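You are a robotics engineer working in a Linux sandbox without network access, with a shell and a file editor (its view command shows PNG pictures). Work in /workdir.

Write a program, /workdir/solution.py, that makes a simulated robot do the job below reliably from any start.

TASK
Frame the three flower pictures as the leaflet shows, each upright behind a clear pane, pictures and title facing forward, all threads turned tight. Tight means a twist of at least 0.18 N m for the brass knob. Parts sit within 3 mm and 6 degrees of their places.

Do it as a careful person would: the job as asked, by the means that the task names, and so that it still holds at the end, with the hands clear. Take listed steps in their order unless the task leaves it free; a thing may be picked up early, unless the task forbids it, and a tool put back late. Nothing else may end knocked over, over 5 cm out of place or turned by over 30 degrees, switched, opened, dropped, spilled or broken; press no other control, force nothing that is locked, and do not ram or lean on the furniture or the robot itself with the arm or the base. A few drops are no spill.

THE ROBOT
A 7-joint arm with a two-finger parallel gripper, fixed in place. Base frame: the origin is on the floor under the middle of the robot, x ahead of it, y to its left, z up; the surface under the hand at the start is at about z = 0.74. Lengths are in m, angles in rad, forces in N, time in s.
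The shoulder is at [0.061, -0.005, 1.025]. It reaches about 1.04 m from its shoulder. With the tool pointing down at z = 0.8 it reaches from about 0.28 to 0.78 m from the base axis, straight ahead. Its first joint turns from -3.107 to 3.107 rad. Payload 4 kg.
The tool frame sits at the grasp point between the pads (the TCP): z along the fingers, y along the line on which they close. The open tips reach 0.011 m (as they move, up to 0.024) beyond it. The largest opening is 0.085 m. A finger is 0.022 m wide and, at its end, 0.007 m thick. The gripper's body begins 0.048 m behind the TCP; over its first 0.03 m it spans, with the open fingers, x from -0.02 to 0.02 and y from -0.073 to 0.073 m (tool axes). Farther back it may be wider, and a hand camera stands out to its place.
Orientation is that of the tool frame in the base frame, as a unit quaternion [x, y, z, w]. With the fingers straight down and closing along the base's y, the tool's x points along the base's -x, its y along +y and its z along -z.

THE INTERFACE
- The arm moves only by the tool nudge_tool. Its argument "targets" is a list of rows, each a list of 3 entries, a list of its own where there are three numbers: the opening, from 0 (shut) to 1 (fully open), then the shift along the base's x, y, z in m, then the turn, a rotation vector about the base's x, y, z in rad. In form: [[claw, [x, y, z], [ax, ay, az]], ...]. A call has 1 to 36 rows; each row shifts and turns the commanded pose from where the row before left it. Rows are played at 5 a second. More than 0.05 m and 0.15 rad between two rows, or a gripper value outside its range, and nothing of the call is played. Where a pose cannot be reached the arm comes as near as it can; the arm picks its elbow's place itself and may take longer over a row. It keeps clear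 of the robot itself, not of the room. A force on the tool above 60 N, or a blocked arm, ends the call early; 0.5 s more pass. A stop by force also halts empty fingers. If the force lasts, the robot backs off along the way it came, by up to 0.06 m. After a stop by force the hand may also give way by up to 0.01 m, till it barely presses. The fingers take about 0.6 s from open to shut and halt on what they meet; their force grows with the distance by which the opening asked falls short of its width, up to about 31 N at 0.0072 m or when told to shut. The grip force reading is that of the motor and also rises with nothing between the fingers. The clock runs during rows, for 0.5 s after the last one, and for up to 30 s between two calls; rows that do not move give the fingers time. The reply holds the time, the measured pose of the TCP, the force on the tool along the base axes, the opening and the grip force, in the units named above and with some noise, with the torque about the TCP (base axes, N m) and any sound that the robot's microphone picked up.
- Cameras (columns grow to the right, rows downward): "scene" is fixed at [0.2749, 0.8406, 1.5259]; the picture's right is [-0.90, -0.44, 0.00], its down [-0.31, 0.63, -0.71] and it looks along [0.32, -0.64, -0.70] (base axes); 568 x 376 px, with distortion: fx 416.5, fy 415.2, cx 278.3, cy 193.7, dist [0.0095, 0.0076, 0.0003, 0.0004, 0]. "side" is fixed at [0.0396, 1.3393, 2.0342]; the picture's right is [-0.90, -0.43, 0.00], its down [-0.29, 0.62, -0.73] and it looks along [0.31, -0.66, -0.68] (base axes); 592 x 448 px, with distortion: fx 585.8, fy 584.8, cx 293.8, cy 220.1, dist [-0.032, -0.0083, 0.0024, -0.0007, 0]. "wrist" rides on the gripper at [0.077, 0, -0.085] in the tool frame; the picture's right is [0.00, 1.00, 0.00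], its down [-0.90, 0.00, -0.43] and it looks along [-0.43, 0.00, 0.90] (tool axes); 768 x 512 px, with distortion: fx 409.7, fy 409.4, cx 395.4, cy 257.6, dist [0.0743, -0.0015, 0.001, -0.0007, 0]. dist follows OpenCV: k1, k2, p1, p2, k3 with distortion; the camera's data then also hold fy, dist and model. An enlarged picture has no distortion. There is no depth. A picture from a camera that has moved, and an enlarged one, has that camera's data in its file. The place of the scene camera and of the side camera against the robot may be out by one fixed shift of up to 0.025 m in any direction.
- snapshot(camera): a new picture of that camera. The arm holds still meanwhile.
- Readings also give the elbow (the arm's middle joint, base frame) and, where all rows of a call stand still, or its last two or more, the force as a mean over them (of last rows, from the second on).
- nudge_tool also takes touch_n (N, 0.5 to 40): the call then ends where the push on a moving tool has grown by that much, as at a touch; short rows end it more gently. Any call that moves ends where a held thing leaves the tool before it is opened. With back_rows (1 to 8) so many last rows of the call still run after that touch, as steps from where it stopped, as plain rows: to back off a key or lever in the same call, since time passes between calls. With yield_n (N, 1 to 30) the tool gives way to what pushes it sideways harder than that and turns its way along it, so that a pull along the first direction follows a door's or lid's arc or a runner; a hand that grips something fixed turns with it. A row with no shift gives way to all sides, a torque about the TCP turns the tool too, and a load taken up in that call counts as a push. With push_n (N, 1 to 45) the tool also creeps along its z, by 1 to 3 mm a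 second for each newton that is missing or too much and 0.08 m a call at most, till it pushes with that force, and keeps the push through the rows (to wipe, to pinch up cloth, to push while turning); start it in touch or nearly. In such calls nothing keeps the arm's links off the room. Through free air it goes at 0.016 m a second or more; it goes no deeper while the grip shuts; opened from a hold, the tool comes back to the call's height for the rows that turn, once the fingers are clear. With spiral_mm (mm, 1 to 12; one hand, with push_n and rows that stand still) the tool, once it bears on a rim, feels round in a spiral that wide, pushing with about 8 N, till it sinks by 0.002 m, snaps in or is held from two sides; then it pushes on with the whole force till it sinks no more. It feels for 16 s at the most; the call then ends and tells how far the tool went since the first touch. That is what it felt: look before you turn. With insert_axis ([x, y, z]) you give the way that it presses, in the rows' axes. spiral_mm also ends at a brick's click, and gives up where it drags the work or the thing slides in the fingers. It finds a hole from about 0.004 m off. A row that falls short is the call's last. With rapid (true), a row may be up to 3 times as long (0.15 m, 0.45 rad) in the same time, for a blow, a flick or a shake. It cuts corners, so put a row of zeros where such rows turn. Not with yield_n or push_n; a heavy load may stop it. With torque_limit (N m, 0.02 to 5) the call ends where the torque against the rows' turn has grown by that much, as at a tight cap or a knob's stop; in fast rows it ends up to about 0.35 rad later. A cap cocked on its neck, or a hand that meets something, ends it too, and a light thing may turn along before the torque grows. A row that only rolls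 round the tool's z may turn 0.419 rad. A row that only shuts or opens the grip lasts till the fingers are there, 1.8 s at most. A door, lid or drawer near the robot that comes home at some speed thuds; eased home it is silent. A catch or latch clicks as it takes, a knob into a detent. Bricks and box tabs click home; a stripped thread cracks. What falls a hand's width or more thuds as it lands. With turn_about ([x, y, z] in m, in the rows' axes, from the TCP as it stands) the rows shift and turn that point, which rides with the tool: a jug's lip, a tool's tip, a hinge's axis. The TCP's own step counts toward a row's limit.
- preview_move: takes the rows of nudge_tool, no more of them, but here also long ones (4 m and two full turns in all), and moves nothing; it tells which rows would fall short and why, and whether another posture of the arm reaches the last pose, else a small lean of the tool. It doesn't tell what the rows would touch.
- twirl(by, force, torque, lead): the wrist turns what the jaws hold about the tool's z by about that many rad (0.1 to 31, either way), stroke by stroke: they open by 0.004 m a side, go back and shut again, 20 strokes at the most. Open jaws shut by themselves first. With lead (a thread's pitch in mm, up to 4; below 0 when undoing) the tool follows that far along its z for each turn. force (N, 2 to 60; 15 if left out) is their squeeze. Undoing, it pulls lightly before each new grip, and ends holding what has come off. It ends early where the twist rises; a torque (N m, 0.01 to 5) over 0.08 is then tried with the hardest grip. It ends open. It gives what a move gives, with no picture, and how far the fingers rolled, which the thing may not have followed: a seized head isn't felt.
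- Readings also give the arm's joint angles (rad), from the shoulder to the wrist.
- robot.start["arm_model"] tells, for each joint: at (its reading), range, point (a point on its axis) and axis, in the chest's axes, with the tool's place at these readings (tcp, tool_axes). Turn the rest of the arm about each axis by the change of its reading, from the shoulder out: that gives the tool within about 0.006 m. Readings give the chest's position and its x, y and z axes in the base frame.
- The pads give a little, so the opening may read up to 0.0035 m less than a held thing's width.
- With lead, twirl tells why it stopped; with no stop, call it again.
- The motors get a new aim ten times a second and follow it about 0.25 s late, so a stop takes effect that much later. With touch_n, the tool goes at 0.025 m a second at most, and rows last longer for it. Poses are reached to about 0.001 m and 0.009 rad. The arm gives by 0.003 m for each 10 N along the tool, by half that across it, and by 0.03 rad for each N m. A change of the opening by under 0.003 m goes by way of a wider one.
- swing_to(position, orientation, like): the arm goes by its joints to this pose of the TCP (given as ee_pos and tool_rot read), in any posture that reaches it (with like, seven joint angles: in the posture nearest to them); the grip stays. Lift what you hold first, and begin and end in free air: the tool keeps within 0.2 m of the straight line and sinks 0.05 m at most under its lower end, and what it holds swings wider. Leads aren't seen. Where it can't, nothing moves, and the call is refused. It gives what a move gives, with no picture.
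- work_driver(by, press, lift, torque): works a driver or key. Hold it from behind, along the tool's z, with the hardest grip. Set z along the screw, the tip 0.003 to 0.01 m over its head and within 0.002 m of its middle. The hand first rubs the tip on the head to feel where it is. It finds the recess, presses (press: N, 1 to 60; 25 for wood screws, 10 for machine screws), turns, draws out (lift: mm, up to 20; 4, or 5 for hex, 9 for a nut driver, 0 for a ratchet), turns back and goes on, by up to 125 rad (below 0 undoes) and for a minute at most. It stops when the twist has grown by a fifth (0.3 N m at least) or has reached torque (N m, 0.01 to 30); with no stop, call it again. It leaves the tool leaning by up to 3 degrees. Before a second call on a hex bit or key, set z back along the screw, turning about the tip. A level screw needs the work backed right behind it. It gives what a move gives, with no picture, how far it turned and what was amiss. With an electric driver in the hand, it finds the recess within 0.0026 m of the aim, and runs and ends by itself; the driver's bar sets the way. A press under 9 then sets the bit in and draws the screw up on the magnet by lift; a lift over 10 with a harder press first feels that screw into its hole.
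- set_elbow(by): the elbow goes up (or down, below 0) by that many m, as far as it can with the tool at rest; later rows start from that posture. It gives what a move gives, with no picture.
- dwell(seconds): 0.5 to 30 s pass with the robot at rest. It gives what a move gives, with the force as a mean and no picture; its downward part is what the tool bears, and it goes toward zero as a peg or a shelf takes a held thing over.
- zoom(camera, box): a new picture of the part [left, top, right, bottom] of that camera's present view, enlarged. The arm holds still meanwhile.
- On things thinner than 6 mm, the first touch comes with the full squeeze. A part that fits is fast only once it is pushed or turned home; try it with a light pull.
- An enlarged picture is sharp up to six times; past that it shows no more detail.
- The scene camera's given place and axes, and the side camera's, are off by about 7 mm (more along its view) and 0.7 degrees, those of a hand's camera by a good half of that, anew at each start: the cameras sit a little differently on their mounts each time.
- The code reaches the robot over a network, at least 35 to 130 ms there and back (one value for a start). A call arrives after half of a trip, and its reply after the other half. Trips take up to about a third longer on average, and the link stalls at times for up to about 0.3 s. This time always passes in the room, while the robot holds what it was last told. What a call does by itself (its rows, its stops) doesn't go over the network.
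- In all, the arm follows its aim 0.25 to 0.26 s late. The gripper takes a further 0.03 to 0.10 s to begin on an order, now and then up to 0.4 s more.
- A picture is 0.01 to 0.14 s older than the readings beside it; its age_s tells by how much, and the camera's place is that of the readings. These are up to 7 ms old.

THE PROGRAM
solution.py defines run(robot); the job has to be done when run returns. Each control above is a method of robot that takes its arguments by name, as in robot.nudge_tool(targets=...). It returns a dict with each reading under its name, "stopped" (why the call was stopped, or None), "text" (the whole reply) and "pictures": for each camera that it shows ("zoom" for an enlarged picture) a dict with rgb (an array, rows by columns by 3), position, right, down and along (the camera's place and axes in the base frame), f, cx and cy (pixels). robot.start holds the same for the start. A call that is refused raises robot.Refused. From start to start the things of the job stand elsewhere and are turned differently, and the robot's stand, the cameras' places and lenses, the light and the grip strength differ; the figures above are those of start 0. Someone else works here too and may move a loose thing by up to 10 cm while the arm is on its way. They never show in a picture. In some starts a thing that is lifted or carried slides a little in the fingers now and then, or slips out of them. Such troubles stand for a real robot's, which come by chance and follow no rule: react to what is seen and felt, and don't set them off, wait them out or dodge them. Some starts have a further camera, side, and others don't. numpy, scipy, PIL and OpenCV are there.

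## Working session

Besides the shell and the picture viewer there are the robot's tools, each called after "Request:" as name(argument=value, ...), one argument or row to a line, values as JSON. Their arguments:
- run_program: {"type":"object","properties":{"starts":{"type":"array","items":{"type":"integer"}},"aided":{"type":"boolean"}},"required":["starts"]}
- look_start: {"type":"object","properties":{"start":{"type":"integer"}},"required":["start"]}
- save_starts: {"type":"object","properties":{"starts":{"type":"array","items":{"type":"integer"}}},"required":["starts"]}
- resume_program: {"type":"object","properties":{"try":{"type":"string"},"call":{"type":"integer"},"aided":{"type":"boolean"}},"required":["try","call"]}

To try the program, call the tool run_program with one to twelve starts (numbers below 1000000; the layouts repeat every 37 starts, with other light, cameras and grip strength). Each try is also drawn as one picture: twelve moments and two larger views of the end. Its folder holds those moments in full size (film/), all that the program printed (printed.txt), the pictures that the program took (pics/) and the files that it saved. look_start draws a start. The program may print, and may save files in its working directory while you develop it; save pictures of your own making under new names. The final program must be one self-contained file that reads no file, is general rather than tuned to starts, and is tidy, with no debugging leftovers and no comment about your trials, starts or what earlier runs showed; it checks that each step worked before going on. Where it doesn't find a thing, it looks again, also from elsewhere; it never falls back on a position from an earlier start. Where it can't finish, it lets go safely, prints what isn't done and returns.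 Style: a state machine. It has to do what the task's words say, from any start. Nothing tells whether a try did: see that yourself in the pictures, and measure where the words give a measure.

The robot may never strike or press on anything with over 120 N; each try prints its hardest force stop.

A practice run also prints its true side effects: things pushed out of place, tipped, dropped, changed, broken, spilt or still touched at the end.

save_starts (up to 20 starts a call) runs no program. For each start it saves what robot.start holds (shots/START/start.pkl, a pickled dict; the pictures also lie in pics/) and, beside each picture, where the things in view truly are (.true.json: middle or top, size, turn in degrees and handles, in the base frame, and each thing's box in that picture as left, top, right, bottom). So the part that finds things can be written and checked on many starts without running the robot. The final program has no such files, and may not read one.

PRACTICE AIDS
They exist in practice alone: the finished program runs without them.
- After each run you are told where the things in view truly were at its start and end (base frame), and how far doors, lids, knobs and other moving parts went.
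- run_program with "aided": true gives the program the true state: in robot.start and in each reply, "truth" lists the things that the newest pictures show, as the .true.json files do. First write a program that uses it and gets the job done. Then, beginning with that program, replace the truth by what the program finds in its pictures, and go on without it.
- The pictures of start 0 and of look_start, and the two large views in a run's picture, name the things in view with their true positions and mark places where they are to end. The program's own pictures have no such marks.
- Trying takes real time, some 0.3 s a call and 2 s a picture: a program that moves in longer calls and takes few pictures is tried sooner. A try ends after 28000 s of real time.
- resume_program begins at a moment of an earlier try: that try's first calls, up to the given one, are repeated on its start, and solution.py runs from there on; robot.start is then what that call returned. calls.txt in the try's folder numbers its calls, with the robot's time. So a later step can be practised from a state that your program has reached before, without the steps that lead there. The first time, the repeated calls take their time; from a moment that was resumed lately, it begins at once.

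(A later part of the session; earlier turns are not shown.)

```bash
cd /workdir && sed -n 1,380p src/g_job.py
```

```text
# ---------------------------------------------------------------------------------- turning a knob

PITCH = 0.001
THREAD_START = 0.0063   # how far above its seat a knob is when the thread takes it
FIRM, TIGHT = 0.30, 0.21    # N m: the twist aimed at, and the least that will do where the pads slip before that


class Thread:
    """A knob on its rod, turned by rolling the tool, which may lean a little against the rod."""
    SWEEP = 2.4                             # rad to each side of the wrist's middle
    HEAD = (tip_reach(0.025) - 0.007) * Z   # where the knob's head belongs in the tool frame

    def __init__(self, arm, target, height):
        self.arm, self.target, self.height = arm, target, height
        self.width = arm.opening
        self.light_grip = self.width - 0.052 / max(arm.reply["grasp_force"], 20)
        self.level = arm.pose[:3, 1]        # the line on which the fingers close square to the rod
        self.twists = []                    # the highest of each stroke with the hardest grip

    def error(self):
        """From the point between the pads to the knob's head."""
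        return apply(self.target, (0.006 + max(self.height, 0.0)) * Z) - apply(self.arm.pose, self.HEAD)

    def wind_back(self, wrist_angle):
        """Lets go, rolls back till the wrist stands at this angle, and centres the fingers on the knob."""
        arm = self.arm
        arm.grip(self.width + 0.012)
        before = self.error()
        arm.roll(arm.wrist_angle - wrist_angle)
        arm.play([arm.row((before + self.error()) / 2)])
        note("   back", before * 1e3, self.error() * 1e3, arm.wrist_angle)

    def turn_down(self):
        """Turns the knob with a light grip, as far as the wrist goes; tells whether that ended early."""
        arm, before = self.arm, self.arm.pose
        arm.grip(self.light_grip)
        by = max(arm.wrist_angle + self.SWEEP, 0.4)
        stopped = arm.roll(by, shift=-PITCH * by / (2 * np.pi) * Z * (self.height > 0), torque_limit=0.12)
        turned = (turn_between(before, arm.pose) @ before[:3, 2] + 0.5) % (2 * np.pi) - 0.5
        self.height -= PITCH * turned / (2 * np.pi)
        note("   down", by, turned, self.height * 1e3, self.error() * 1e3, arm.reply["wrist_force"], arm.reply["torque"], arm.opening, arm.reply["grasp_force"], stopped)
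        return bool(stopped)

    def has_taken(self):
        """Tries with a light pull whether the thread holds the knob."""
        arm, before = self.arm, self.arm.pose
        taken = arm.feel(shifted(before, 0.008 * Z), 3, 0.0015) and distance(before, arm.pose) < 0.004
        note("pull", taken, off(before, arm.pose, pose(before[:3, 3])), arm.reply["wrist_force"])
        return taken

    def swivel(self, by):
        """Turns the tool about the rod, and gives the twist with which the knob holds against that."""
        arm, count = self.arm, int(abs(by) / 0.14) + 1
        lever = arm.pose[:3, :3] @ self.HEAD
        arm.play([arm.row(spin=by / count * Z)] * count, turn_about=lever.tolist())
        if np.linalg.norm(self.error()) > 0.005:
            raise Setback("the fingers have strayed from the knob")
        return arm.reply["torque"][2] - np.cross(lever, arm.reply["wrist_force"])[2]

    def tighten(self):
        """Turns the knob in small steps with the hardest grip and lets go; gives the highest twist."""
        arm = self.arm
        closing = arm.pose[:3, 1]
        past = np.arctan2(np.cross(self.level, closing) @ arm.pose[:3, 2], self.level @ closing)
        options = arm.wrist_angle + (past + np.pi / 2) % np.pi - np.pi / 2 + np.array([-np.pi, 0, np.pi])
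        self.wind_back(options[np.abs(options - 0.2).argmin()])
        square, twists, highest = arm.pose, [], 0.0
        self.swivel(0.32)
        arm.grip(0.0)
        while highest < FIRM and len(twists) < (16 if highest > 0.07 else 6):
            twists.append(self.swivel(-0.04))
            highest = max(highest, sum(twists[-3:]) / 3)
        note("   firm", np.array(twists), highest, self.error() * 1e3, arm.reply["wrist_force"], arm.reply["torque"], arm.opening)
        arm.grip(self.width + 0.012)
        self.swivel(turn_between(arm.pose, square)[2])
        return highest


# ---------------------------------------------------------------------------------- the job

LOOKING_CLAW = 0.022    # with the fingers so, they hide little and their edges show the camera's mounting
# Ways of looking: the point looked at, its distance, and the tool's bearing and tilt in degrees.
BOARD_LOOKS = (((-0.06, -0.25, 0), 0.40, 0, 25), ((-0.02, 0, 0.02), 0.32, 75, 50), ((-0.06, 0, 0), 0.40, 0, 25),
               ((-0.06, 0.24, 0), 0.40, 15, 30), ((-0.02, 0.02, 0.02), 0.30, -35, 10))
LEAFLET_LOOKS = (((0.14, -0.05, 0.05), 0.48, 0, 60), ((0.14, 0.1, 0.05), 0.48, 15, 60))
FOOT_LOOKS = (((-0.02, -0.06, 0.05), 0.34, 0, 45), ((-0.02, 0.06, 0.05), 0.34, 45, 45))
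ROUND_LOOKS = (((-0.07, 0, 0), 0.36, 0, 25), ((-0.04, -0.08, 0), 0.36, 65, 55), ((-0.09, 0, 0), 0.36, 0, 60),
               ((-0.04, 0.08, 0), 0.36, -65, 55), ((-0.07, 0, 0), 0.36, 0, -10))
FRAME_LOOKS = (((-0.02, 0.03, 0.09), 0.34, 0, 75), ((-0.02, -0.03, 0.09), 0.36, 0, 45))
LOOSE_THINGS = Boxes.spanning((-0.33, 0.2, -0.5, 0.5, 0, 0.12))     # room kept for parts whose place is not known
DITHER = ((0, 0), (-1, 0), (1, 0), (0, 1), (0, -1))     # aims at an opening: along the pads and across them
MOST_MISSES = 7
MOST_EFFORTS = 30       # plans and setbacks on the way to one place
MOST_VIEWS = 24         # in one search
MOST_STROKES = 10       # with the hardest grip, on one knob


class Job:
    """A state machine: each state is a method that does one step, checks it and gives the next state."""

    def __init__(self, robot):
        self.robot = robot
        self.arm = Arm(robot)
        self.room = None
        self.views = []             # of the wrist camera, since things last changed
        self.focus = None           # where a part was lost
        self.transfer = None
        self.drag = None
        self.held = None            # the held part's pose in the tool frame
        self.misses = []            # where the held part has met the rim, from the middle of the opening
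        self.aside = np.zeros(3)    # by which the aim is moved after a miss
        self.foot_in_doubt = False
        self.thread = None          # the knob that is being turned
        self.tight = []             # the places of the knobs that are tight
        self.troubles = []          # poses of the tool at which a step has failed
        self.faults = []            # what is amiss with the finished frame
        self.efforts = 0
        self.fewest_open = len(PLACES)
        self.reason = None

    def run(self):
        state = self.locate
        while state:
            try:
                state = state()
            except (Setback, self.robot.Refused) as setback:
                state = self.after(setback)

    def after(self, setback):
        """The state that follows a step that did not work."""
        print(f"Setback: {setback}.")
        self.efforts, self.reason = self.efforts + 1, str(setback)
        return self.recover if self.efforts <= MOST_EFFORTS + 4 * (self.held is not None) else self.give_up

    # Finding things.

    def locate(self):
        """Finds the board and the leaflet roughly."""
        for views in self.overviews():
            match, board = find_board(views, self.arm.shoulder)
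            seen, share = fit_outline(PLAIN_FIXTURE, board, views, [0.02] * 3 + [0.01, 0.01, 0.03],
                                      [0.012, 0.008, 0.006, 0.004, 0.003])
            contrast, leaflet = find_leaflet(views, seen)
            note("locate", match, share, contrast, leaflet[:3, 3])
            if match > 0.3 and share > SEEN and contrast > 0.1:
                self.room = Room(board, leaflet)
                return self.survey
        raise Setback("the framing board and the leaflet were not found")

    def overviews(self):
        """Views of the whole table: from each fixed camera, then from the hand held high."""
        for camera in sorted(self.robot.start["pictures"].keys() - {"wrist"}):
            yield [View(self.robot.snapshot(camera=camera)["pictures"][camera], np.zeros(6))]
        arm, views = self.arm, []
        arm.rise()
        for bearing in (-1.0, -0.35, 0.35, 1.0):
            arm.swing(np.array([bearing, -0.2, 0, 1.3, 0, 1.3, 0]))
            views.append(arm.look())
        yield views

    def look_from(self, tool):
        self.arm.travel(tool, self.wide_berth())
        return self.arm.look()

    def wide_berth(self):
        """Readies the hand for looking, and gives what it has to keep clear of meanwhile."""
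        self.arm.claw = LOOKING_CLAW
        return self.room.obstacles() + LOOSE_THINGS.at(self.room.board)

    def looks_at(self, frame, looks):
        """Takes these looks one by one, but for those that the arm cannot get to."""
        for look in looks:
            with contextlib.suppress(NoWay):
                yield self.look_from(stance(self.arm, self.wide_berth(), frame, *look))

    def look_at(self, frame, looks):
        views = list(self.looks_at(frame, looks))
        if not views:
            raise NoWay("there is no place to look from")
        return views

    def scout(self, count):
        """Takes more views, of the places that those at hand show least."""
        for _ in range(count):
            self.views.append(self.look_from(vantage(self.arm, self.room, self.wide_berth(), self.views,
                                                     *self.room.hiding_places(self.focus))))

    def survey(self):
        """Measures the board, the foot, the leaflet and the mounting of the wrist camera."""
        room = self.room
        self.views = self.look_at(room.board, BOARD_LOOKS)
        room.board = find_board(self.views, self.arm.shoulder)[1]
        share = room.measure(self.views)
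        note("survey", share, self.arm.mount * 1e3, room.tint)
        if share < SEEN:
            self.room = None
            raise Setback("the framing board could not be measured")
        if not room.measure_leaflet(self.views):
            self.views += self.looks_at(room.board, LEAFLET_LOOKS)
            room.measure_leaflet(self.views)
        self.arm.hazard = room.hazard
        self.scout(3)
        return self.search

    def search(self):
        """Finds the missing parts in the views at hand, or looks for them from more places."""
        room = self.room
        if self.views:
            room.take_stock(self.views, len(self.views) >= MOST_VIEWS / 2, self.focus)
        missing = room.missing()
        if not missing:
            self.focus = None
            return self.choose
        self.reason = "not found: " + ", ".join(kind.name for kind in missing)
        note(self.reason)
        if len(self.views) >= MOST_VIEWS:
            return self.give_up
        if self.focus is not None and len(self.views) < 2 and any(kind.stands for kind in missing):
            self.views += self.looks_at(room.level(pose(self.focus)), ROUND_LOOKS)
            self.scout(max(0, 4 - len(self.views)))
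        else:
            self.scout(2)
        return self.search

    def lose(self, *parts):
        """Forgets where these parts are, so that they are looked for."""
        self.room.parts = [part for part in self.room.parts if part not in parts]
        self.views, self.focus = [], np.r_[parts[0].pose[:2, 3], self.room.board[2, 3] + 0.02] if parts else None

    def check_foot(self):
        """Measures the foot anew from two sides; it lies loose and may have slid."""
        room = self.room
        where, share = room.fit_foot(self.look_at(room.foot, FOOT_LOOKS), 40)
        note("check foot", share, off(room.foot, where))
        if share < SEEN:
            raise Setback("the foot is not where it was")
        if room.slide_to(where) > 0.0008:
            room.move_foot(where)
        self.foot_in_doubt = False
        return self.choose

    # Taking a part.

    def open_places(self):
        return [place for place in PLACES if place in self.room.unfilled() or place.kind is KNOB and place not in self.tight]

    def choose(self):
        """Plans the next pick and put, in the leaflet's order."""
        arm, room, places = self.arm, self.room, self.open_places()
        if len(places) < self.fewest_open:
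            self.fewest_open, self.efforts, self.troubles, arm.wary = len(places), 0, [], False
        if self.efforts > MOST_EFFORTS:
            return self.give_up
        if self.foot_in_doubt:
            return self.check_foot
        if room.missing():
            return self.search
        if not places:
            return self.inspect
        place, self.efforts = places[0], self.efforts + 1
        if place not in room.unfilled():
            return self.reach_for_knob
        move = place is PLACES[0] and self.efforts < MOST_EFFORTS / 2 and early_move(arm, room, self.troubles) \
            or next_move(arm, room, places, self.troubles)
        if move is None:
            self.lose(*room.loose(place.kind))
            raise Setback(f"there is no way to take the {place.kind.name}")
        if isinstance(move, Drag):
            self.drag = move
            note("plan DRAG", move.part.kind.name, apply(inverse(room.board), move.part.pose[:3, 3]), move.shift @ room.board[:3, :3], move.tool[:3, 2])
            return self.slide
        self.transfer = move
        note("plan", (t := move).part.kind.name, apply(inverse(room.board), t.part.pose[:3, 3]), "to", apply(inverse(room.board), t.target[:3, 3]), "tilt", t.grasp.tilt, "cost", float(t.cost), "fall", float(t.fall), t.grasp.play)
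        return self.approach

    def slide(self):
        """Slides the part with the finger tips; where it has got to is then seen anew."""
        arm, room, drag = self.arm, self.room, self.drag
        arm.claw = 0.0
        arm.travel(shifted(drag.tool, 0.05 * Z), room.obstacles(), then=[drag.tool, shifted(drag.tool, drag.shift)])
        self.lose(drag.part)
        room.drags.append(drag)
        self.foot_in_doubt, self.focus = True, self.focus + drag.shift / 2
        met = arm.close_in(drag.tool, Z, (0.025, 0.008))
        if drag.part.kind is POST:
            if not met and not arm.feel(drag.tool, 4):
                arm.feel(shifted(drag.tool, drag.shift), 3, 0.003)
        elif met or arm.feel(shifted(drag.tool, -0.02 * Z), 2, 0.002):
            note("touch", off(drag.tool, arm.pose, room.level(drag.tool)))
            end = arm.pose[:3, 3] + drag.shift
            for share in (0.7, 1):
                rows = arm.rows([shifted(arm.pose, share * (end - arm.pose[:3, 3]) * (1, 1, 0))], 0.004)
                if arm.play([arm.row()] * 2 + rows, push_n=5, insert_axis=[0, 0, -1]):
                    break
        note("dragged", met, off(drag.tool, arm.pose, room.level(drag.tool)), arm.reply["wrist_force"], arm.reply["stopped"])
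        arm.move(shifted(arm.pose, 0.05 * Z - 0.004 * unit(drag.shift)), step=0.025)
        return self.choose

    def approach(self):
        """Goes near the part and sees whether it is still there."""
        arm, room, t = self.arm, self.room, self.transfer
        part, arm.claw = t.part, t.grasp.opening
        self.troubles.append(t.pick)
        arm.travel(backed(t.pick, STANDOFF), room.obstacles(), then=[t.pick, shifted(t.pick, LIFT * Z)])
        view = arm.look()
        seen, share = room.refit(part, view)
        note("seen", share, off(part.pose, seen, room.level(part.pose)))
        if share > (0.35 if part.kind in room.tumbled and part.kind.stands else 0.48):
            part.pose, planned = seen, part.pose
            if angle(planned, seen) > 0.2:
                self.troubles.pop()
                return self.choose
        elif len(self.troubles) < 3 or share < 0.3:
            self.lose(part)
            self.views = [view]
            raise Setback(f"the {part.kind.name} is not where it was")
        return self.grasp

    def take(self, tool):
        """Goes in by feel and grips the part; backs out again where that fails."""
        arm, t = self.arm, self.transfer
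        met = arm.close_in(tool, -tool[:3, 2], (0.045, 0.028, 0.012, 0))
        note("at grasp", met, off(tool, arm.pose), arm.reply["wrist_force"])
        if not met and t.grasp.press:
            arm.feel(backed(tool, -t.grasp.press), 3, 0.0015)
            note("pressed", off(tool, arm.pose), arm.reply["wrist_force"])
        if not met:
            arm.grip(t.grasp.width - 0.008)
            arm.grip(0.0 if arm.opening > t.grasp.width - 0.004 else arm.claw)
        note("gripped", arm.opening, arm.reply["grasp_force"], off(tool, arm.pose), arm.reply["wrist_force"])
        if not self.holding():
            arm.grip(t.grasp.opening)
            self.lose(*self.room.loose_near(t.part))
            arm.move(backed(tool, STANDOFF), step=0.025)
            raise Setback(f"the fingers missed the {t.part.kind.name}")

    def grasp(self):
        """Grips the part and lifts it."""
        arm, t = self.arm, self.transfer
        self.take(t.pick)
        slip = inverse(arm.pose) @ t.pick
        self.held = twist(np.r_[slip[:3, 3] * (1, 0, 1), turn_between(pose(), slip) * Y]) @ inverse(t.grasp.tool)
        if t.grasp.press:
            arm.play([arm.row(0.004 * Z)])
        self.lift(self.hanging_free(arm.pose, LIFT))
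        self.troubles.pop()
        return self.carry

    def holding(self):
        width = self.transfer.grasp.width
        return self.arm.claw == 0 and abs(self.arm.opening - width) < min(0.004, 0.6 * width)

    def check_hold(self):
        if not self.holding():
            raise Setback(f"the {self.transfer.part.kind.name} slipped out of the fingers")

    @property
    def load(self):
        return self.transfer.part.kind.solid.at(self.held)

    def hanging_free(self, tool, least):
        """The pose, at least so far above this one, at which the held part hangs free."""
        obstacles = self.room.obstacles(self.transfer.part)
        poses = [shifted(tool, rise * Z) for rise in np.arange(least, 0.2, 0.004)]
        return next((above for above in poses if self.load.at(above).clear_of(obstacles, 0.008)), poses[0])

    def lift(self, tool):
        """Raises the held part by feel. One that does not come is let go."""
        arm, t = self.arm, self.transfer
        if arm.feel(tool, 8) and self.holding():
            arm.grip(t.grasp.opening)
            self.foot_in_doubt = True
            raise Setback(f"the {t.part.kind.name} is stuck")
        self.check_hold()

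    # Setting it in.

    def carry(self):
        t, room = self.transfer, self.room
        tool, self.misses, self.aside = t.target @ inverse(self.held), [], np.zeros(3)
```

```bash
cd /workdir && sed -n 380,701p src/g_job.py
```

```text
        tool, self.misses, self.aside = t.target @ inverse(self.held), [], np.zeros(3)
        self.troubles.append(tool)
        if t.place and t.place not in room.tried:
            room.tried.append(t.place)
        self.arm.travel(self.hanging_free(tool, t.entry + 0.02), room.obstacles(t.part), self.load,
                        then=[shifted(tool, t.fall * Z)])
        return self.align

    def align(self):
        """Sees how the part sits in the fingers now, and brings it right over its opening."""
        arm, t = self.arm, self.transfer
        self.check_hold()
        held = self.seen_in_hand()
        if held is not self.held:
            moved = arm.pose[:3, :3] @ (apply(held, t.part.kind.lower_end) - self.end) * (1, 1, 0)
            self.misses = [miss + moved for miss in self.misses]
            self.held, t.grasp = held, replace(t.grasp, tool=inverse(held), made=True)
            planner = Planner(arm, self.room, t.part, grasps=[t.grasp])
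            falls = planner.endings(t.place)[2] if t.place else [t.fall] * planner.has_room(shifted(t.target, t.fall * Z), 0)
            if len(falls) == 0:
                raise Setback(f"the {t.part.kind.name} has slid too far in the fingers")
            t.fall = falls[0]
            arm.move(self.above(t.entry + 0.022), step=0.02)
        self.aside = self.next_aim()
        for stops in ((0.011, 0.005), (0.0035,), (0.0025,)):
            if arm.close_in(self.above(t.entry), Z, stops, self.end):
                return self.try_again
            note("over", *self.miss())
            if np.linalg.norm(self.offset()[:2]) < 0.0008 or not t.entry:
                break
        return self.insert

    def next_aim(self):
        """The first aim, from the middle of the opening, at which the part has not met the rim yet."""
        kind, closing = self.transfer.part.kind, self.arm.pose[:3, 1]
        step = 0.0045 if kind is RAIL else 0.0015
        for along, across in DITHER if len(self.misses) < MOST_MISSES else ():
            aim = step * (along * np.cross(Z, closing) + across * closing) * (1, 1, 0)
            if all(np.linalg.norm(aim - miss) > 0.6 * step for miss in self.misses):
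                return aim
        raise Setback(f"the {kind.name} does not go in")

    def seen_in_hand(self):
        """The held part's pose in the tool frame: the one known, unless the wrist camera clearly shows another."""
        arm, view = self.arm, self.arm.look()
        held, share = self.fit_held(view)
        if share > CLEARLY_SEEN and not self.misses and not self.differs(held):
            return self.held
        arm.move(shifted(arm.pose, self.room.foot[:3, :3] @ (-0.008, 0.008, 0.008)))
        view = arm.look().joined(view)
        held, share = self.fit_held(view)
        if share < CLEARLY_SEEN or self.misses:
            other, better = max(self.slides(view), key=lambda fit: fit[1])
            note("held?", better, off(self.held, other, self.held @ pose(self.transfer.part.kind.lower_end)))
            if better > share + (0.1 if self.misses else 0.2):
                held, share = other, better
        return held if share > (SEEN if self.misses else 0.7) and self.differs(held) else self.held

    def slides(self, view):
        """Fits of the held part that begin far from its known pose, but for those that would hide most of its edges."""
        kind = self.transfer.part.kind
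        aside = 0.006 if kind is POST else 0.003 if kind.stands else 0
        sink = 0.003 if kind is PLATE else 0.006

        def edges(held):
            where = view.tool @ held
            return view.sees(apply(where, kind.outline[:, :3]), view.hand + kind.solid.grown(-0.0004).at(where)).sum()

        for slide in itertools.product(np.unique((-aside, 0, aside)), [0], (sink, 0, -sink, -2 * sink), [0],
                                       np.linspace(-0.24, 0.24, 7), [0]):
            held, share = self.fit_held(view, slide)
            unlikely = bool(kind.stands) * 2 * max(angle(held, self.held) - 0.06, 0)    # a light sheet seldom pivots much
            yield held, share * (edges(held) > 0.6 * edges(self.held)) - unlikely

    def fit_held(self, view, slide=None):
        """Fits the held part, which may have given way to its weight: it sinks between the pads or pivots on them."""
        kind, up = self.transfer.part.kind, unit(self.held[:3, 2] * (1, 0, 1))
        pads = pose(0.015 * Z, np.column_stack([np.cross(Y, up), Y, up]))
        start = pads @ twist(np.zeros(6) if slide is None else slide) @ inverse(pads) @ self.held
        spread = [0.003 if kind is POST else 0.0006, 0.0004, 0.003, 0.004, 0.02 if kind.stands else 0.04, 0.005]
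        seen, share = self.room.fit(kind, view.tool @ start, [view], spread, [0.004, 0.003, 0.002, 0.001, 0.001],
                                    self.transfer.part, view.tool @ pads)
        note("held", len(view.layers), share, "end", off(view.tool @ self.held, seen, view.tool @ self.held @ pose(kind.lower_end)), self.arm.opening) if slide is None else 0
        return inverse(view.tool) @ seen, share

    def differs(self, held):
        """Whether a pose of the held part differs from the known one by more than the camera's view of it leaves in doubt."""
        t, change = self.transfer, inverse(self.held) @ held
        kind = t.part.kind
        doubt = 4 if kind is not RAIL and (not t.entry or kind.tilt_cost(t.grasp.tilt) > 0.7) else 1
        shift = np.linalg.norm((apply(change, kind.lower_end) - kind.lower_end) * (1, 1, 0.5))
        return shift > doubt * (0.001 if self.misses else 0.002) or np.hypot(*change[:2, 2]) > doubt * 0.035

    @property
    def end(self):
        """The held part's lower end in the tool frame."""
        return apply(self.held, self.transfer.part.kind.lower_end)

    def above(self, height):
        """The tool's pose with the held part so far above its target."""
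        return shifted(self.transfer.target, self.aside + height * Z) @ inverse(self.held)

    def offset(self):
        return apply(self.arm.pose, self.end) - apply(self.above(0), self.end)

    def lower(self, height, force, step):
        """Lowers the held part by feel to this height above its target; tells whether it met something."""
        met = self.arm.feel(self.above(height), force, step, self.end)
        note("lower", height, met, *self.miss())
        self.check_hold()
        return met

    def miss(self):
        return (self.offset() @ self.room.foot[:3, :3] * 1e3).round(1), (turn_between(self.above(0), self.arm.pose) * 1e3).round(), self.arm.reply["wrist_force"], self.arm.reply["torque"]

    def insert(self):
        """Lowers the part; the height at which it meets something tells whether it went in."""
        t = self.transfer
        if t.part.kind is KNOB and t.place:
            met, least_depth = self.lower(0.0, 3, 0.0015), 0.0017 - 0.0008 * len(self.misses)
            return self.start_thread if met and self.offset()[2] < t.entry - least_depth else self.try_again
        if t.part.kind in (RAIL, PLATE) and t.place:
            return self.work_in
        if t.entry < 0.02:
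            self.lower(t.fall - 0.003, 4, 0.0015)
            return self.release if self.offset()[2] < (t.entry / 2 or 0.009) + t.fall else self.try_again
        if self.lower(t.entry - 0.008, 5, 0.002):
            return self.try_again
        if self.lower(t.fall or 0.007, 10, 0.005):
            return self.release if self.offset()[2] < max(t.entry / 2, 0.016) else self.try_again
        if not t.fall:
            self.lower(-0.003, 5, 0.0015)
        return self.release

    def work_in(self):
        """Lowers the rail or the plate. Where it bears on a rod's tip or shoulder or on a rim, the hand feels round."""
        arm, height = self.arm, np.inf
        home, engaged = (0.005, 0.019) if self.transfer.part.kind is RAIL else (0.003, 0.003)
        self.lower(-0.003, 5, 0.002)
        while home < self.offset()[2] < height - 0.002:
            height = self.offset()[2]
            arm.play([arm.row()] * 2, push_n=6, spiral_mm=3.5 if height > 0.019 else 2, insert_axis=[0, 0, -1])
            note("spiral", *self.miss(), arm.reply["stopped"])
            if self.offset()[2] < height - 0.002:
                self.aside = self.aside + self.offset() * (1, 1, 0)
            self.lower(-0.003, 5, 0.002)
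        return self.release if self.offset()[2] < engaged else self.try_again

    def try_again(self):
        """Notes where the part has met the rim, and lifts it off."""
        t = self.transfer
        self.foot_in_doubt |= t.place is not None
        self.misses.append((self.aside + self.offset()) * (1, 1, 0))
        self.lift(self.above(max(t.entry + 0.02, self.offset()[2] + 0.01)))
        return self.align

    def release(self):
        arm, t = self.arm, self.transfer
        arm.grip(t.grasp.opening)
        t.part.pose, t.part.place, self.held = t.target, t.place, None
        arm.move(backed(arm.pose, STANDOFF), step=0.025)
        if not topples(t.part.kind, t.target):
            return self.verify
        self.room.tumbled.add(t.part.kind)
        self.lose(t.part)
        return self.choose

    def verify(self):
        """Sees whether the part sits where it was put, and whether the foot has stayed."""
        room, t, view = self.room, self.transfer, self.arm.look()
        seen, share = room.fit_upright(t.part.kind, t.target, [view], t.part)
        foot, foot_share = room.fit_foot([view])
        note("put", share, off(t.target, seen), "foot", foot_share, off(room.foot, foot), room.slide_to(foot))
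        self.foot_in_doubt |= t.place is not None and (room.slide_to(foot) > 0.0015 or foot_share < 0.4)
        error = (seen - t.target)[:3, 3] * (1, 1, 1 if t.place and t.part.kind is not KNOB else 0.5)
        if share < (0.65 if t.place and t.part.kind.stands else 0.5) or np.linalg.norm(error) > 0.003:
            self.lose(t.part)
            raise Setback(f"the {t.part.kind.name} is not where it was put")
        self.troubles.pop()
        return self.read_front if t.part.unread else self.choose

    def read_front(self):
        """Looks at the front of a sheet that has been turned over, to tell which way up it is."""
        room, part, views = self.room, self.transfer.part, []
        part.pose = max(part.pose, part.pose @ turn(X, 180), key=lambda where: where[2, 2])
        if room.faces_away(part.pose):
            return self.choose
        for view in self.looks_at(room.level(part.pose), ROUND_LOOKS):
            views.append(view)
            match, turned = room.front(part.kind, part.pose, [view])
            note("read", match, turned[2, :3])
            if match > READ:
                part.pose, part.unread = turned, False
                return self.choose
        self.lose(part)
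        self.views = views
        return self.choose

    # Turning a knob.

    def start_thread(self):
        """Gives the knob its first turn and tries whether the thread has taken it."""
        arm, t = self.arm, self.transfer
        self.thread, before = Thread(arm, t.target, THREAD_START), arm.wrist_angle
        self.thread.turn_down()
        if self.thread.has_taken():
            t.part.pose, t.part.place, self.held = t.target, t.place, None
            return self.screw
        arm.grip(0.0)
        arm.roll(arm.wrist_angle - before)
        return self.try_again

    def screw(self):
        """One long stroke with a light grip, which cannot harm the thread."""
        self.thread.wind_back(Thread.SWEEP)
        stopped = self.thread.turn_down()
        return self.tighten if stopped or self.thread.height < -0.0004 else self.screw

    def tighten(self):
        """One short stroke with the hardest grip. Where the pads slip early, each further stroke gains a little."""
        twists = self.thread.twists
        twists.append(self.thread.tighten())
        if twists[-1] < 0.08 and len(twists) < MOST_STROKES:
            return self.screw
        if max(twists) < FIRM and sum(twist > TIGHT for twist in twists) < 3 and len(twists) < MOST_STROKES:
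            return self.tighten
        if max(twists) < TIGHT:
            self.faults.append(f"a knob took a twist of {max(twists):.2f} N m only")
        self.tight.append(self.transfer.place)
        return self.release

    def reach_for_knob(self):
        """Comes back to a knob that sits on its rod and is not tight yet."""
        arm, room, place = self.arm, self.room, self.open_places()[0]
        part, target = next(part for part in room.parts if part.place is place), room.target(place)
        indices = Planner(arm, room, part, self.troubles).endings(place)[0]
        if len(indices) == 0:
            raise Setback("there is no way to reach the knob")
        grasp = KNOB.grasps[indices[0]]
        self.transfer, arm.claw = Transfer(part, pose(), grasp, target, place, 0.0, 0.0), grasp.opening
        tool = shifted(target, 0.003 * Z) @ grasp.tool
        self.troubles.append(tool)
        arm.travel(backed(tool, STANDOFF), room.obstacles(), then=[tool])
        seen, share = room.fit_upright(KNOB, shifted(target, 0.003 * Z), [arm.look()], part)
        height = np.clip(seen[2, 3] - target[2, 3], 0, 0.006) if share > SEEN else 0.003
        self.take(shifted(target, height * Z) @ grasp.tool)
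        self.thread = Thread(arm, target, height)
        return self.screw

    # When a step has failed.

    def recover(self):
        """Puts down what is held, or gets the hand clear and looks again."""
        arm, t = self.arm, self.transfer
        if self.room is None or self.room.tint is None:
            return self.locate
        if self.held is not None and self.holding():
            return self.park
        if self.held is not None:
            t.part.pose, self.held = arm.pose @ self.held, None
            self.room.tumbled.add(t.part.kind)
            self.lose(*self.room.loose_near(t.part))
        self.foot_in_doubt |= arm.wary
        self.clear_hand()
        return self.choose

    def park(self):
        """Makes a free spot the held part's target."""
        t = self.transfer
        self.lift(self.hanging_free(self.arm.pose, 0.01))
        planner = Planner(self.arm, self.room, t.part, self.troubles, [replace(t.grasp, tool=inverse(self.held), made=True)])
        (t.target, t.fall), t.place = planner.parking(t.part.pose @ t.alike), None
        return self.carry

    def clear_hand(self):
        """Opens the fingers if they are shut and takes the hand up out of the things."""
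        arm = self.arm
        if arm.claw < arm.opening - 0.0005:
            arm.grip(min(FULL_OPENING, arm.opening + 0.016))
        if not hand(arm.opening).at(arm.pose).clear_of(self.room.obstacles(), 0.02):
            arm.play(arm.rows([backed(arm.pose, 0.05)]), touch_n=15)
        lowest = hand(arm.opening).at(arm.pose).corners()[..., 2].min() - self.room.board[2, 3]
        if lowest < 0.14:
            arm.play(arm.rows([shifted(arm.pose, (0.14 - lowest) * Z)]), touch_n=15)

    # The end.

    def inspect(self):
        """Looks at the finished frame from the front, with the hand well clear of it."""
        room, faults = self.room, list(self.faults)
        views = self.look_at(room.foot, FRAME_LOOKS)
        for part in room.parts:
            if part.kind in FRONTS:
                match, turned = room.front(part.kind, part.pose, views)
                note("inspect", part.kind.name, match)
                good = match > 0.5 and angle(turned, part.pose) < 1
            else:
                seen, share = room.fit_upright(part.kind, part.pose, views, part)
                note("inspect", part.kind.name, share, off(part.pose, seen))
                good = part.kind is PANE or share > (0.6 if part.kind is PLATE else 0.4) and distance(seen, part.pose) < 0.003
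            if not good and part.kind is PLATE:
                self.lose(part)
                raise Setback("the title plate is not in its slot")
            if not good:
                faults.append(f"the {part.kind.name} is not seen in its place")
        print("The frame is built" + (f", but {' and '.join(faults)}." if faults else "."))
        return None

    def give_up(self):
        """Sets down what is still held, lets go and tells what is left."""
        arm, room = self.arm, self.room
        if self.held is not None and self.holding():
            arm.play(arm.rows([shifted(arm.pose, (room.board[2, 3] - arm.pose[2, 3]) * Z)]), touch_n=4)
        if room:
            self.clear_hand()
        undone = ", ".join(place.kind.name for place in (self.open_places() if room else PLACES))
        print(f"Stopped: {self.reason}. Not done: {undone or 'the last look at the frame'}.")
        return None


def run(robot):
    Job(robot).run()
```

```bash
cd /workdir && cat src/b_shapes.py
```

```text
# ---------------------------------------------------------------------------------- the hand

FULL_OPENING = 0.085
CAMERA = pose((0.0769, 0, -0.0845), np.column_stack([Y, unit(np.array([-0.902, 0, -0.431])),
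                                                   unit(np.array([-0.431, 0, 0.902]))]))


def tip_reach(opening):
    """How far the finger tips stand beyond the TCP."""
    return np.sqrt(0.05715 ** 2 - (opening / 2 - 0.005) ** 2) - 0.0321


@functools.lru_cache(64)
def hand(opening, spare=0.0):
    """The gripper with its camera, in the tool frame, with room to spare round all but the finger tips."""
    tip, half, fingers, links = tip_reach(opening), opening / 2, [], []
    for s in (-1, 1):
        fingers += [(-0.011, 0.011, s * half, s * (half + 0.0075), tip - 0.038, tip),
                    (-0.009, 0.009, s * half, s * (half + 0.0135), tip - 0.040, tip - 0.007)]
        links += [(-0.020, 0.020, s * (half + 0.001 + spare), s * (half + 0.034), tip - 0.070, tip - 0.036)]
    knuckle = 0.062 + 0.165 * opening
    return Boxes.spanning(*fingers) + Boxes.spanning(
        *links, (-0.020, 0.020, -knuckle, knuckle, -0.100, -0.047),
        (-0.038, 0.038, -0.038, 0.038, -0.260, -0.075),
        (-0.055, -0.031, -0.017, 0.017, -0.124, -0.084),
        (0.066, 0.099, -0.022, 0.022, -0.137, -0.087),
        (0.000, 0.079, -0.045, 0.045, -0.173, -0.137),
        (-0.055, 0.055, -0.055, 0.055, -0.370, -0.260)).grown(spare)


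def finger_outline(opening):
    """The edges of the pads that the wrist camera sees, in the tool frame."""
    tip, half, lines = tip_reach(opening), opening / 2, []
    for s in (-1, 1):
        inner, outer = s * (half + 0.0015), s * (half + 0.0068)
        lines += [line((0.011, y, tip - 0.036), (0.011, y, tip - 0.008), 0.003) for y in (inner, outer)]
        lines += [line((x, inner + s * 0.001, z), (x, outer - s * 0.001, z), 0.0008)
                  for x, z in ((0.011, tip - 0.038), (0.0095, tip - 0.0015))]
        lines += [line((-0.011, s * half, tip - 0.02), (-0.011, s * half, tip - 0.006), 0.003),
                  line((-0.006, s * half, tip), (0.006, s * half, tip), 0.003)]
    return np.vstack(lines)


# ---------------------------------------------------------------------------------- board, foot and leaflet

@dataclass(eq=False)
class Shape:
    outline: np.ndarray
    solid: Boxes


def stand_spans(stands, half_length, height):
    return [(x - 0.008, x + 0.008, y - half_length, y + half_length, 0, height) for x, y in stands]


def tops(spans):
    return np.vstack([rectangle(*span[:4], span[5]) for span in spans])


BOARD_SPAN = (-0.230, 0.110, -0.410, 0.410)
TABLE_LEVEL = -0.012
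GROUND = Boxes.spanning((-0.8, 0.8, -1, 1, -0.2, TABLE_LEVEL), (*BOARD_SPAN, -0.1, 0))
TALL_STANDS = [(-0.18, 0.27), (-0.07, 0.34), (0.04, 0.26), (-0.04, -0.29), (0.015, -0.29), (0.07, -0.29)]
LOW_STANDS = [(-0.18, 0.10)]
STAND_SPANS = stand_spans(TALL_STANDS, 0.045, 0.014) + stand_spans(LOW_STANDS, 0.040, 0.007)
STANDS = Boxes.spanning(*STAND_SPANS)
BOARD_EDGE = rectangle(*BOARD_SPAN, -0.0003, 0.01)
BOARD = Shape(np.vstack([BOARD_EDGE, tops(STAND_SPANS)]), NO_BOXES)

FOOT_SPAN = (-0.0498, 0.0338, -0.1695, 0.1695)
ROD_Y, ROD_TOP, PIN_Y, PIN_TOP, ROD_RADIUS = 0.144, 0.158, 0.048, 0.090, 0.003
RODS = [(s * y, top) for s in (-1, 1) for y, top in ((ROD_Y, ROD_TOP), (PIN_Y, PIN_TOP))]
SLOT_X = -0.038
RIB_SPANS = [(s * 0.0157, s * 0.020, -0.16, 0.16, 0.02, 0.0257) for s in (-1, 1)] \
    + [(SLOT_X - 0.006, SLOT_X + 0.006, -0.04, 0.04, 0.02, 0.026)]
FOOT_BODY = Boxes.spanning((*FOOT_SPAN, 0, 0.02), *RIB_SPANS,
                           *[(-ROD_RADIUS, ROD_RADIUS, y - ROD_RADIUS, y + ROD_RADIUS, 0, top) for y, top in RODS])
PLAIN_FOOT = Shape(np.vstack([rectangle(*FOOT_SPAN, 0.019)]
                             + [cylinder(0, y, 0.03, top - 0.01, ROD_RADIUS) for y, top in RODS]),
                   Boxes.spanning((*FOOT_SPAN, 0, 0.0188)))
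FOOT = Shape(np.vstack([PLAIN_FOOT.outline, tops(RIB_SPANS)]
                       + [cylinder(0, y, top - 0.009, top - 0.002, ROD_RADIUS, 0.001) for y, top in RODS]
                       + [circle(np.array([0, y, top]), 0.002, 8) for y, top in RODS]), PLAIN_FOOT.solid)
PLAIN_FIXTURE = Shape(np.vstack([PLAIN_FOOT.outline, BOARD_EDGE]), FOOT.solid)
FIXTURE = Shape(np.vstack([FOOT.outline, BOARD.outline]), FOOT.solid)

LEAFLET_SPAN = (0.0, 0.297, -0.21, 0.21)    # x runs up the page from the middle of its lower edge
LEAFLET_LEAN = pose((0, 0, -0.005)) @ turn(Y, -60)
LEAFLET = Shape(rectangle(*LEAFLET_SPAN, 0, 0.01), Boxes.spanning((*LEAFLET_SPAN, -0.1, -0.001)))


# ---------------------------------------------------------------------------------- the parts

HALF_TURNS = [pose(), turn(Z, 180), turn(Y, 180), turn(X, 180)]


@dataclass(eq=False)
class Grasp:
    tool: np.ndarray        # the tool's pose in the part's frame
    width: float
    tilt: float             # degrees between the fingers and the part's down, above 0 with the camera on top
    cost: float
    play: float = 0.016     # by which the fingers open wider than the part
    press: float = 0.0      # how much deeper the fingers go unless they touch what the part lies on
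    made: bool = False      # for the grasp with which a part is held now

    @property
    def opening(self):
        return min(FULL_OPENING, self.width + self.play)


@dataclass(eq=False)
class Kind(Shape):
    name: str
    stuff: str
    size: np.ndarray
    grasps: list
    tilts: tuple            # pairs of tilt and cost for setting the part in; low where the camera sees its lower end
    alike: list             # the turns that leave the part as it is
    lies: list              # the turns in which it can lie on the board
    stands: list = ()       # where on the board it can stand in a slot instead
    slot_depth: float = 0.0
    fall: float = 0.0       # how far it may slide into its place when let go

    def tilt_cost(self, degrees, beyond=np.inf):
        return np.interp(degrees, *zip(*self.tilts), left=beyond, right=beyond)

    @property
    def lower_end(self):
        return -self.size[2] / 2 * Z


def grasps_across(closing, width, points, depths=((0.007, 0.0), (0.003, 0.5)), step=5):
    """Grasps all round a closing axis: the pads reach by each depth beyond each point. Both come with a cost."""
    grasps = []
    for degrees, side in itertools.product(range(-180, 180, step), (1, -1)):
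        rotation = turn(side * closing, degrees)[:3, :3] @ np.column_stack([np.cross(Z, side * closing),
                                                                            side * closing, -Z])
        tilt = round(np.degrees(np.arctan2(rotation[2, 0], -rotation[2, 2])))
        for (point, cost), (depth, extra) in itertools.product(points, depths):
            tool = pose(point - (tip_reach(width) - depth) * rotation[:, 2], rotation)
            grasps.append(Grasp(tool, width, tilt, cost + extra))
    return grasps


def block(name, stuff, size, outlines, **fields):
    return Kind(np.vstack(outlines), Boxes.of_size(size), name, stuff, np.array(size), **fields)


def sheet(name, stuff, width, height, margin=0.0, **fields):
    """A thin upright part, held by its side edges near the top. The print on its front leaves a margin."""
    outline = cuboid((0.003, width, height), 0.003)
    outline[outline[:, 0] < -0.00149, 1] *= 1 - 2 * margin / width
    ends = (1, -1) if len(fields["alike"]) > 1 else (1,)
    points = [(end * (height / 2 - down) * Z, cost) for end in ends
              for down, cost in ((0.005, 0), (0.001, 0.4), (-0.002, 0.9))]
    return block(name, stuff, (0.003, width, height), [outline], grasps=grasps_across(Y, width, points, ((0.007, 0.0),)),
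                 lies=[turn(Y, 90), turn(Y, -90)], **fields)


def knob():
    head, neck = 0.0126, 0.0075
    outline = np.vstack([circle(0.015 * Z, 0.006, 12), circle(0.0115 * Z, head, 24), circle(0.0025 * Z, head, 24),
                         circle(-0.015 * Z, neck), circle(-0.015 * Z, 0.0034, 12), cylinder(0, 0, 0.0025, 0.0115, head, 0.003),
                         cylinder(0, 0, -0.015, -0.002, neck, 0.003)])
    spokes = Boxes.spanning(*[(-0.92 * r, 0.92 * r, -0.38 * r, 0.38 * r, z0, z1)
                              for r, z0, z1 in ((head, 0.0025, 0.0115), (neck, -0.015, 0.0145))])
    spins = [turn(Z, degrees) for degrees in range(0, 360, 30)]
    grasps = [Grasp(spin @ g.tool, g.width, g.tilt, g.cost) for spin in spins[:6]
              for g in grasps_across(Y, 0.025, [(0.006 * Z, 0)])]
    return Kind(outline, spokes.at([turn(Z, degrees) for degrees in (0, 45, 90, 135)]), "knob", "brass",
                np.array([0.025, 0.025, 0.030]), grasps, tilts=((-20, 1.5), (-10, 0.3), (0, 0), (10, 0.3), (20, 1.5)),
                alike=spins, lies=[turn(Y, degrees) for degrees in (0, 72, 90, 180)])


POST_POINTS = [(z * Z, cost) for z, cost in ((0.042, 0), (0.02, 0.3), (0, 0.5), (-0.02, 0.3), (-0.042, 0))]
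POST = block("post", "walnut", (0.028, 0.022, 0.114), alike=HALF_TURNS,
             lies=[pose(), turn(X, 90), turn(X, 90) @ turn(Z, 90)],
             grasps=grasps_across(Y, 0.022, POST_POINTS) + grasps_across(X, 0.028, POST_POINTS),
             tilts=((-50, 1.5), (-20, 0.7), (0, 0.2), (15, 0.2), (25, 0.8), (45, 0.8), (55, 0), (65, 0), (75, 0.8), (90, 2)),
             outlines=[cuboid((0.028, 0.014, 0.114), 0.002)] + [circle(s * 0.057 * Z, 0.0035) for s in (-1, 1)]
             + [line((x, y, -0.053), (x, y, 0.053), 0.003) for x in (-0.014, 0.014) for y in (-0.011, 0.011)]
             + [line((x, y, -0.053), (x, y, 0.053), 0.006) for x in (-0.0085, -0.0045, 0.0045, 0.0085) for y in (-0.011, 0.011)])
TALL_SHEET = dict(width=0.081, height=0.112, stands=TALL_STANDS, slot_depth=0.014, fall=0.055,
                  tilts=((-45, 1.2), (-15, 0.6), (0, 0.4), (15, 0.2), (25, 0.2), (35, 1.5), (50, 1.5), (55, 0.2), (60, 0),
                         (70, 0.8), (90, 1.5)))
FERN, ROSE, POPPY = (sheet(f"{name} picture", "card", alike=[pose()], margin=margin, **TALL_SHEET)
                     for name, margin in (("fern", 0.0002), ("rose", 0.0002), ("poppy", 0.0006)))
PANE = sheet("pane", "acrylic", alike=HALF_TURNS, **TALL_SHEET)
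PLATE = sheet("title plate", "brass", 0.070, 0.022, alike=[pose()], stands=LOW_STANDS, slot_depth=0.007,
              tilts=((25, 2), (45, 0.5), (55, 0), (65, 0), (75, 1)))
RAIL_GRASPS = grasps_across(X, 0.032, [((0, y, 0.003), 12 * abs(y)) for y in (0, -0.03, 0.03, -0.06, 0.06)],
                            ((0.006, 0.0), (0.002, 0.2), (-0.002, 0.4), (-0.005, 1.0)))
RAIL = block("top rail", "walnut", (0.032, 0.324, 0.014), alike=HALF_TURNS[:2], lies=[pose()],
             grasps=[grasp for grasp in RAIL_GRASPS if hand(0.032)[:1].at(grasp.tool).corners()[..., 2].min() < 0.002],
             tilts=((-45, 3), (30, 3), (45, 1.5), (55, 0)),
             outlines=[cuboid((0.032, 0.324, 0.014), 0.003)] + [circle(np.array([0, s * ROD_Y, 0.007]), 0.0043) for s in (-1, 1)])
KNOB = knob()

# The pictures' fronts in 6 x 5 patches: warmth, then purple, from top to bottom and from one side to the middle.
FRONTS = {kind: np.take(front, (0, 1, 2, 1, 0), axis=2).transpose(1, 2, 0) / 10 for kind, front in (
    (FERN, (((-3, -4, -8), (-3, -5, -7), (-3, -6, -6), (-3, -6, -6), (-3, -6, -5), (-2, -4, -3)),
            ((2, 0, -7), (2, -2, -6), (2, -4, -4), (1, -5, -4), (0, -5, -2), (1, -2, -1)))),
    (ROSE, (((3, 0, -1), (4, -1, 0), (4, -1, 0), (4, 1, -1), (4, 2, 1), (3, 2, -3)),
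            ((-3, 4, 7), (-3, 9, 10), (-3, 9, 10), (-4, 3, 7), (-5, -9, -3), (-3, -6, -4)))),
    (POPPY, (((-8, 2, 4), (-7, 8, 7), (-4, 9, 8), (-7, -2, 8), (-7, -6, -6), (-6, -7, -6)),
             ((-2, -2, 0), (-1, 0, 5), (-2, 0, 6), (-2, -1, -1), (-2, -6, -2), (-1, -4, -4)))))}


@dataclass(eq=False)
class Place:
    """Where a part goes, in the foot's frame; entry is how far above it the part begins to engage."""
    kind: Kind
    pose: np.ndarray
    entry: float

    def seats(self, target, where):
        """Whether a part at this pose has gone in; a knob has once it sits on its thread."""
        return np.all(np.abs(where - target)[:3, 3] < (0.003, 0.003, 0.008 if self.kind is KNOB else 0.003))


BAYS = (0.096, 0.0, -0.096)     # from the viewer's left
PLACES = ([Place(POST, pose((0, y, 0.077)), top - 0.02) for y, top in sorted(RODS, reverse=True)]
          + [Place(kind, pose((0.0065, y, 0.076)), 0.114) for kind, y in zip((FERN, ROSE, POPPY), BAYS)]
          + [Place(PANE, pose((-0.0065, y, 0.076)), 0.114) for y in BAYS]
          + [Place(RAIL, pose((0, 0, 0.141)), ROD_TOP - 0.134)]
          + [Place(KNOB, pose((0, s * ROD_Y, 0.163)), ROD_TOP - 0.148) for s in (1, -1)]
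          + [Place(PLATE, pose((SLOT_X, 0, 0.031)), 0.006)])
```

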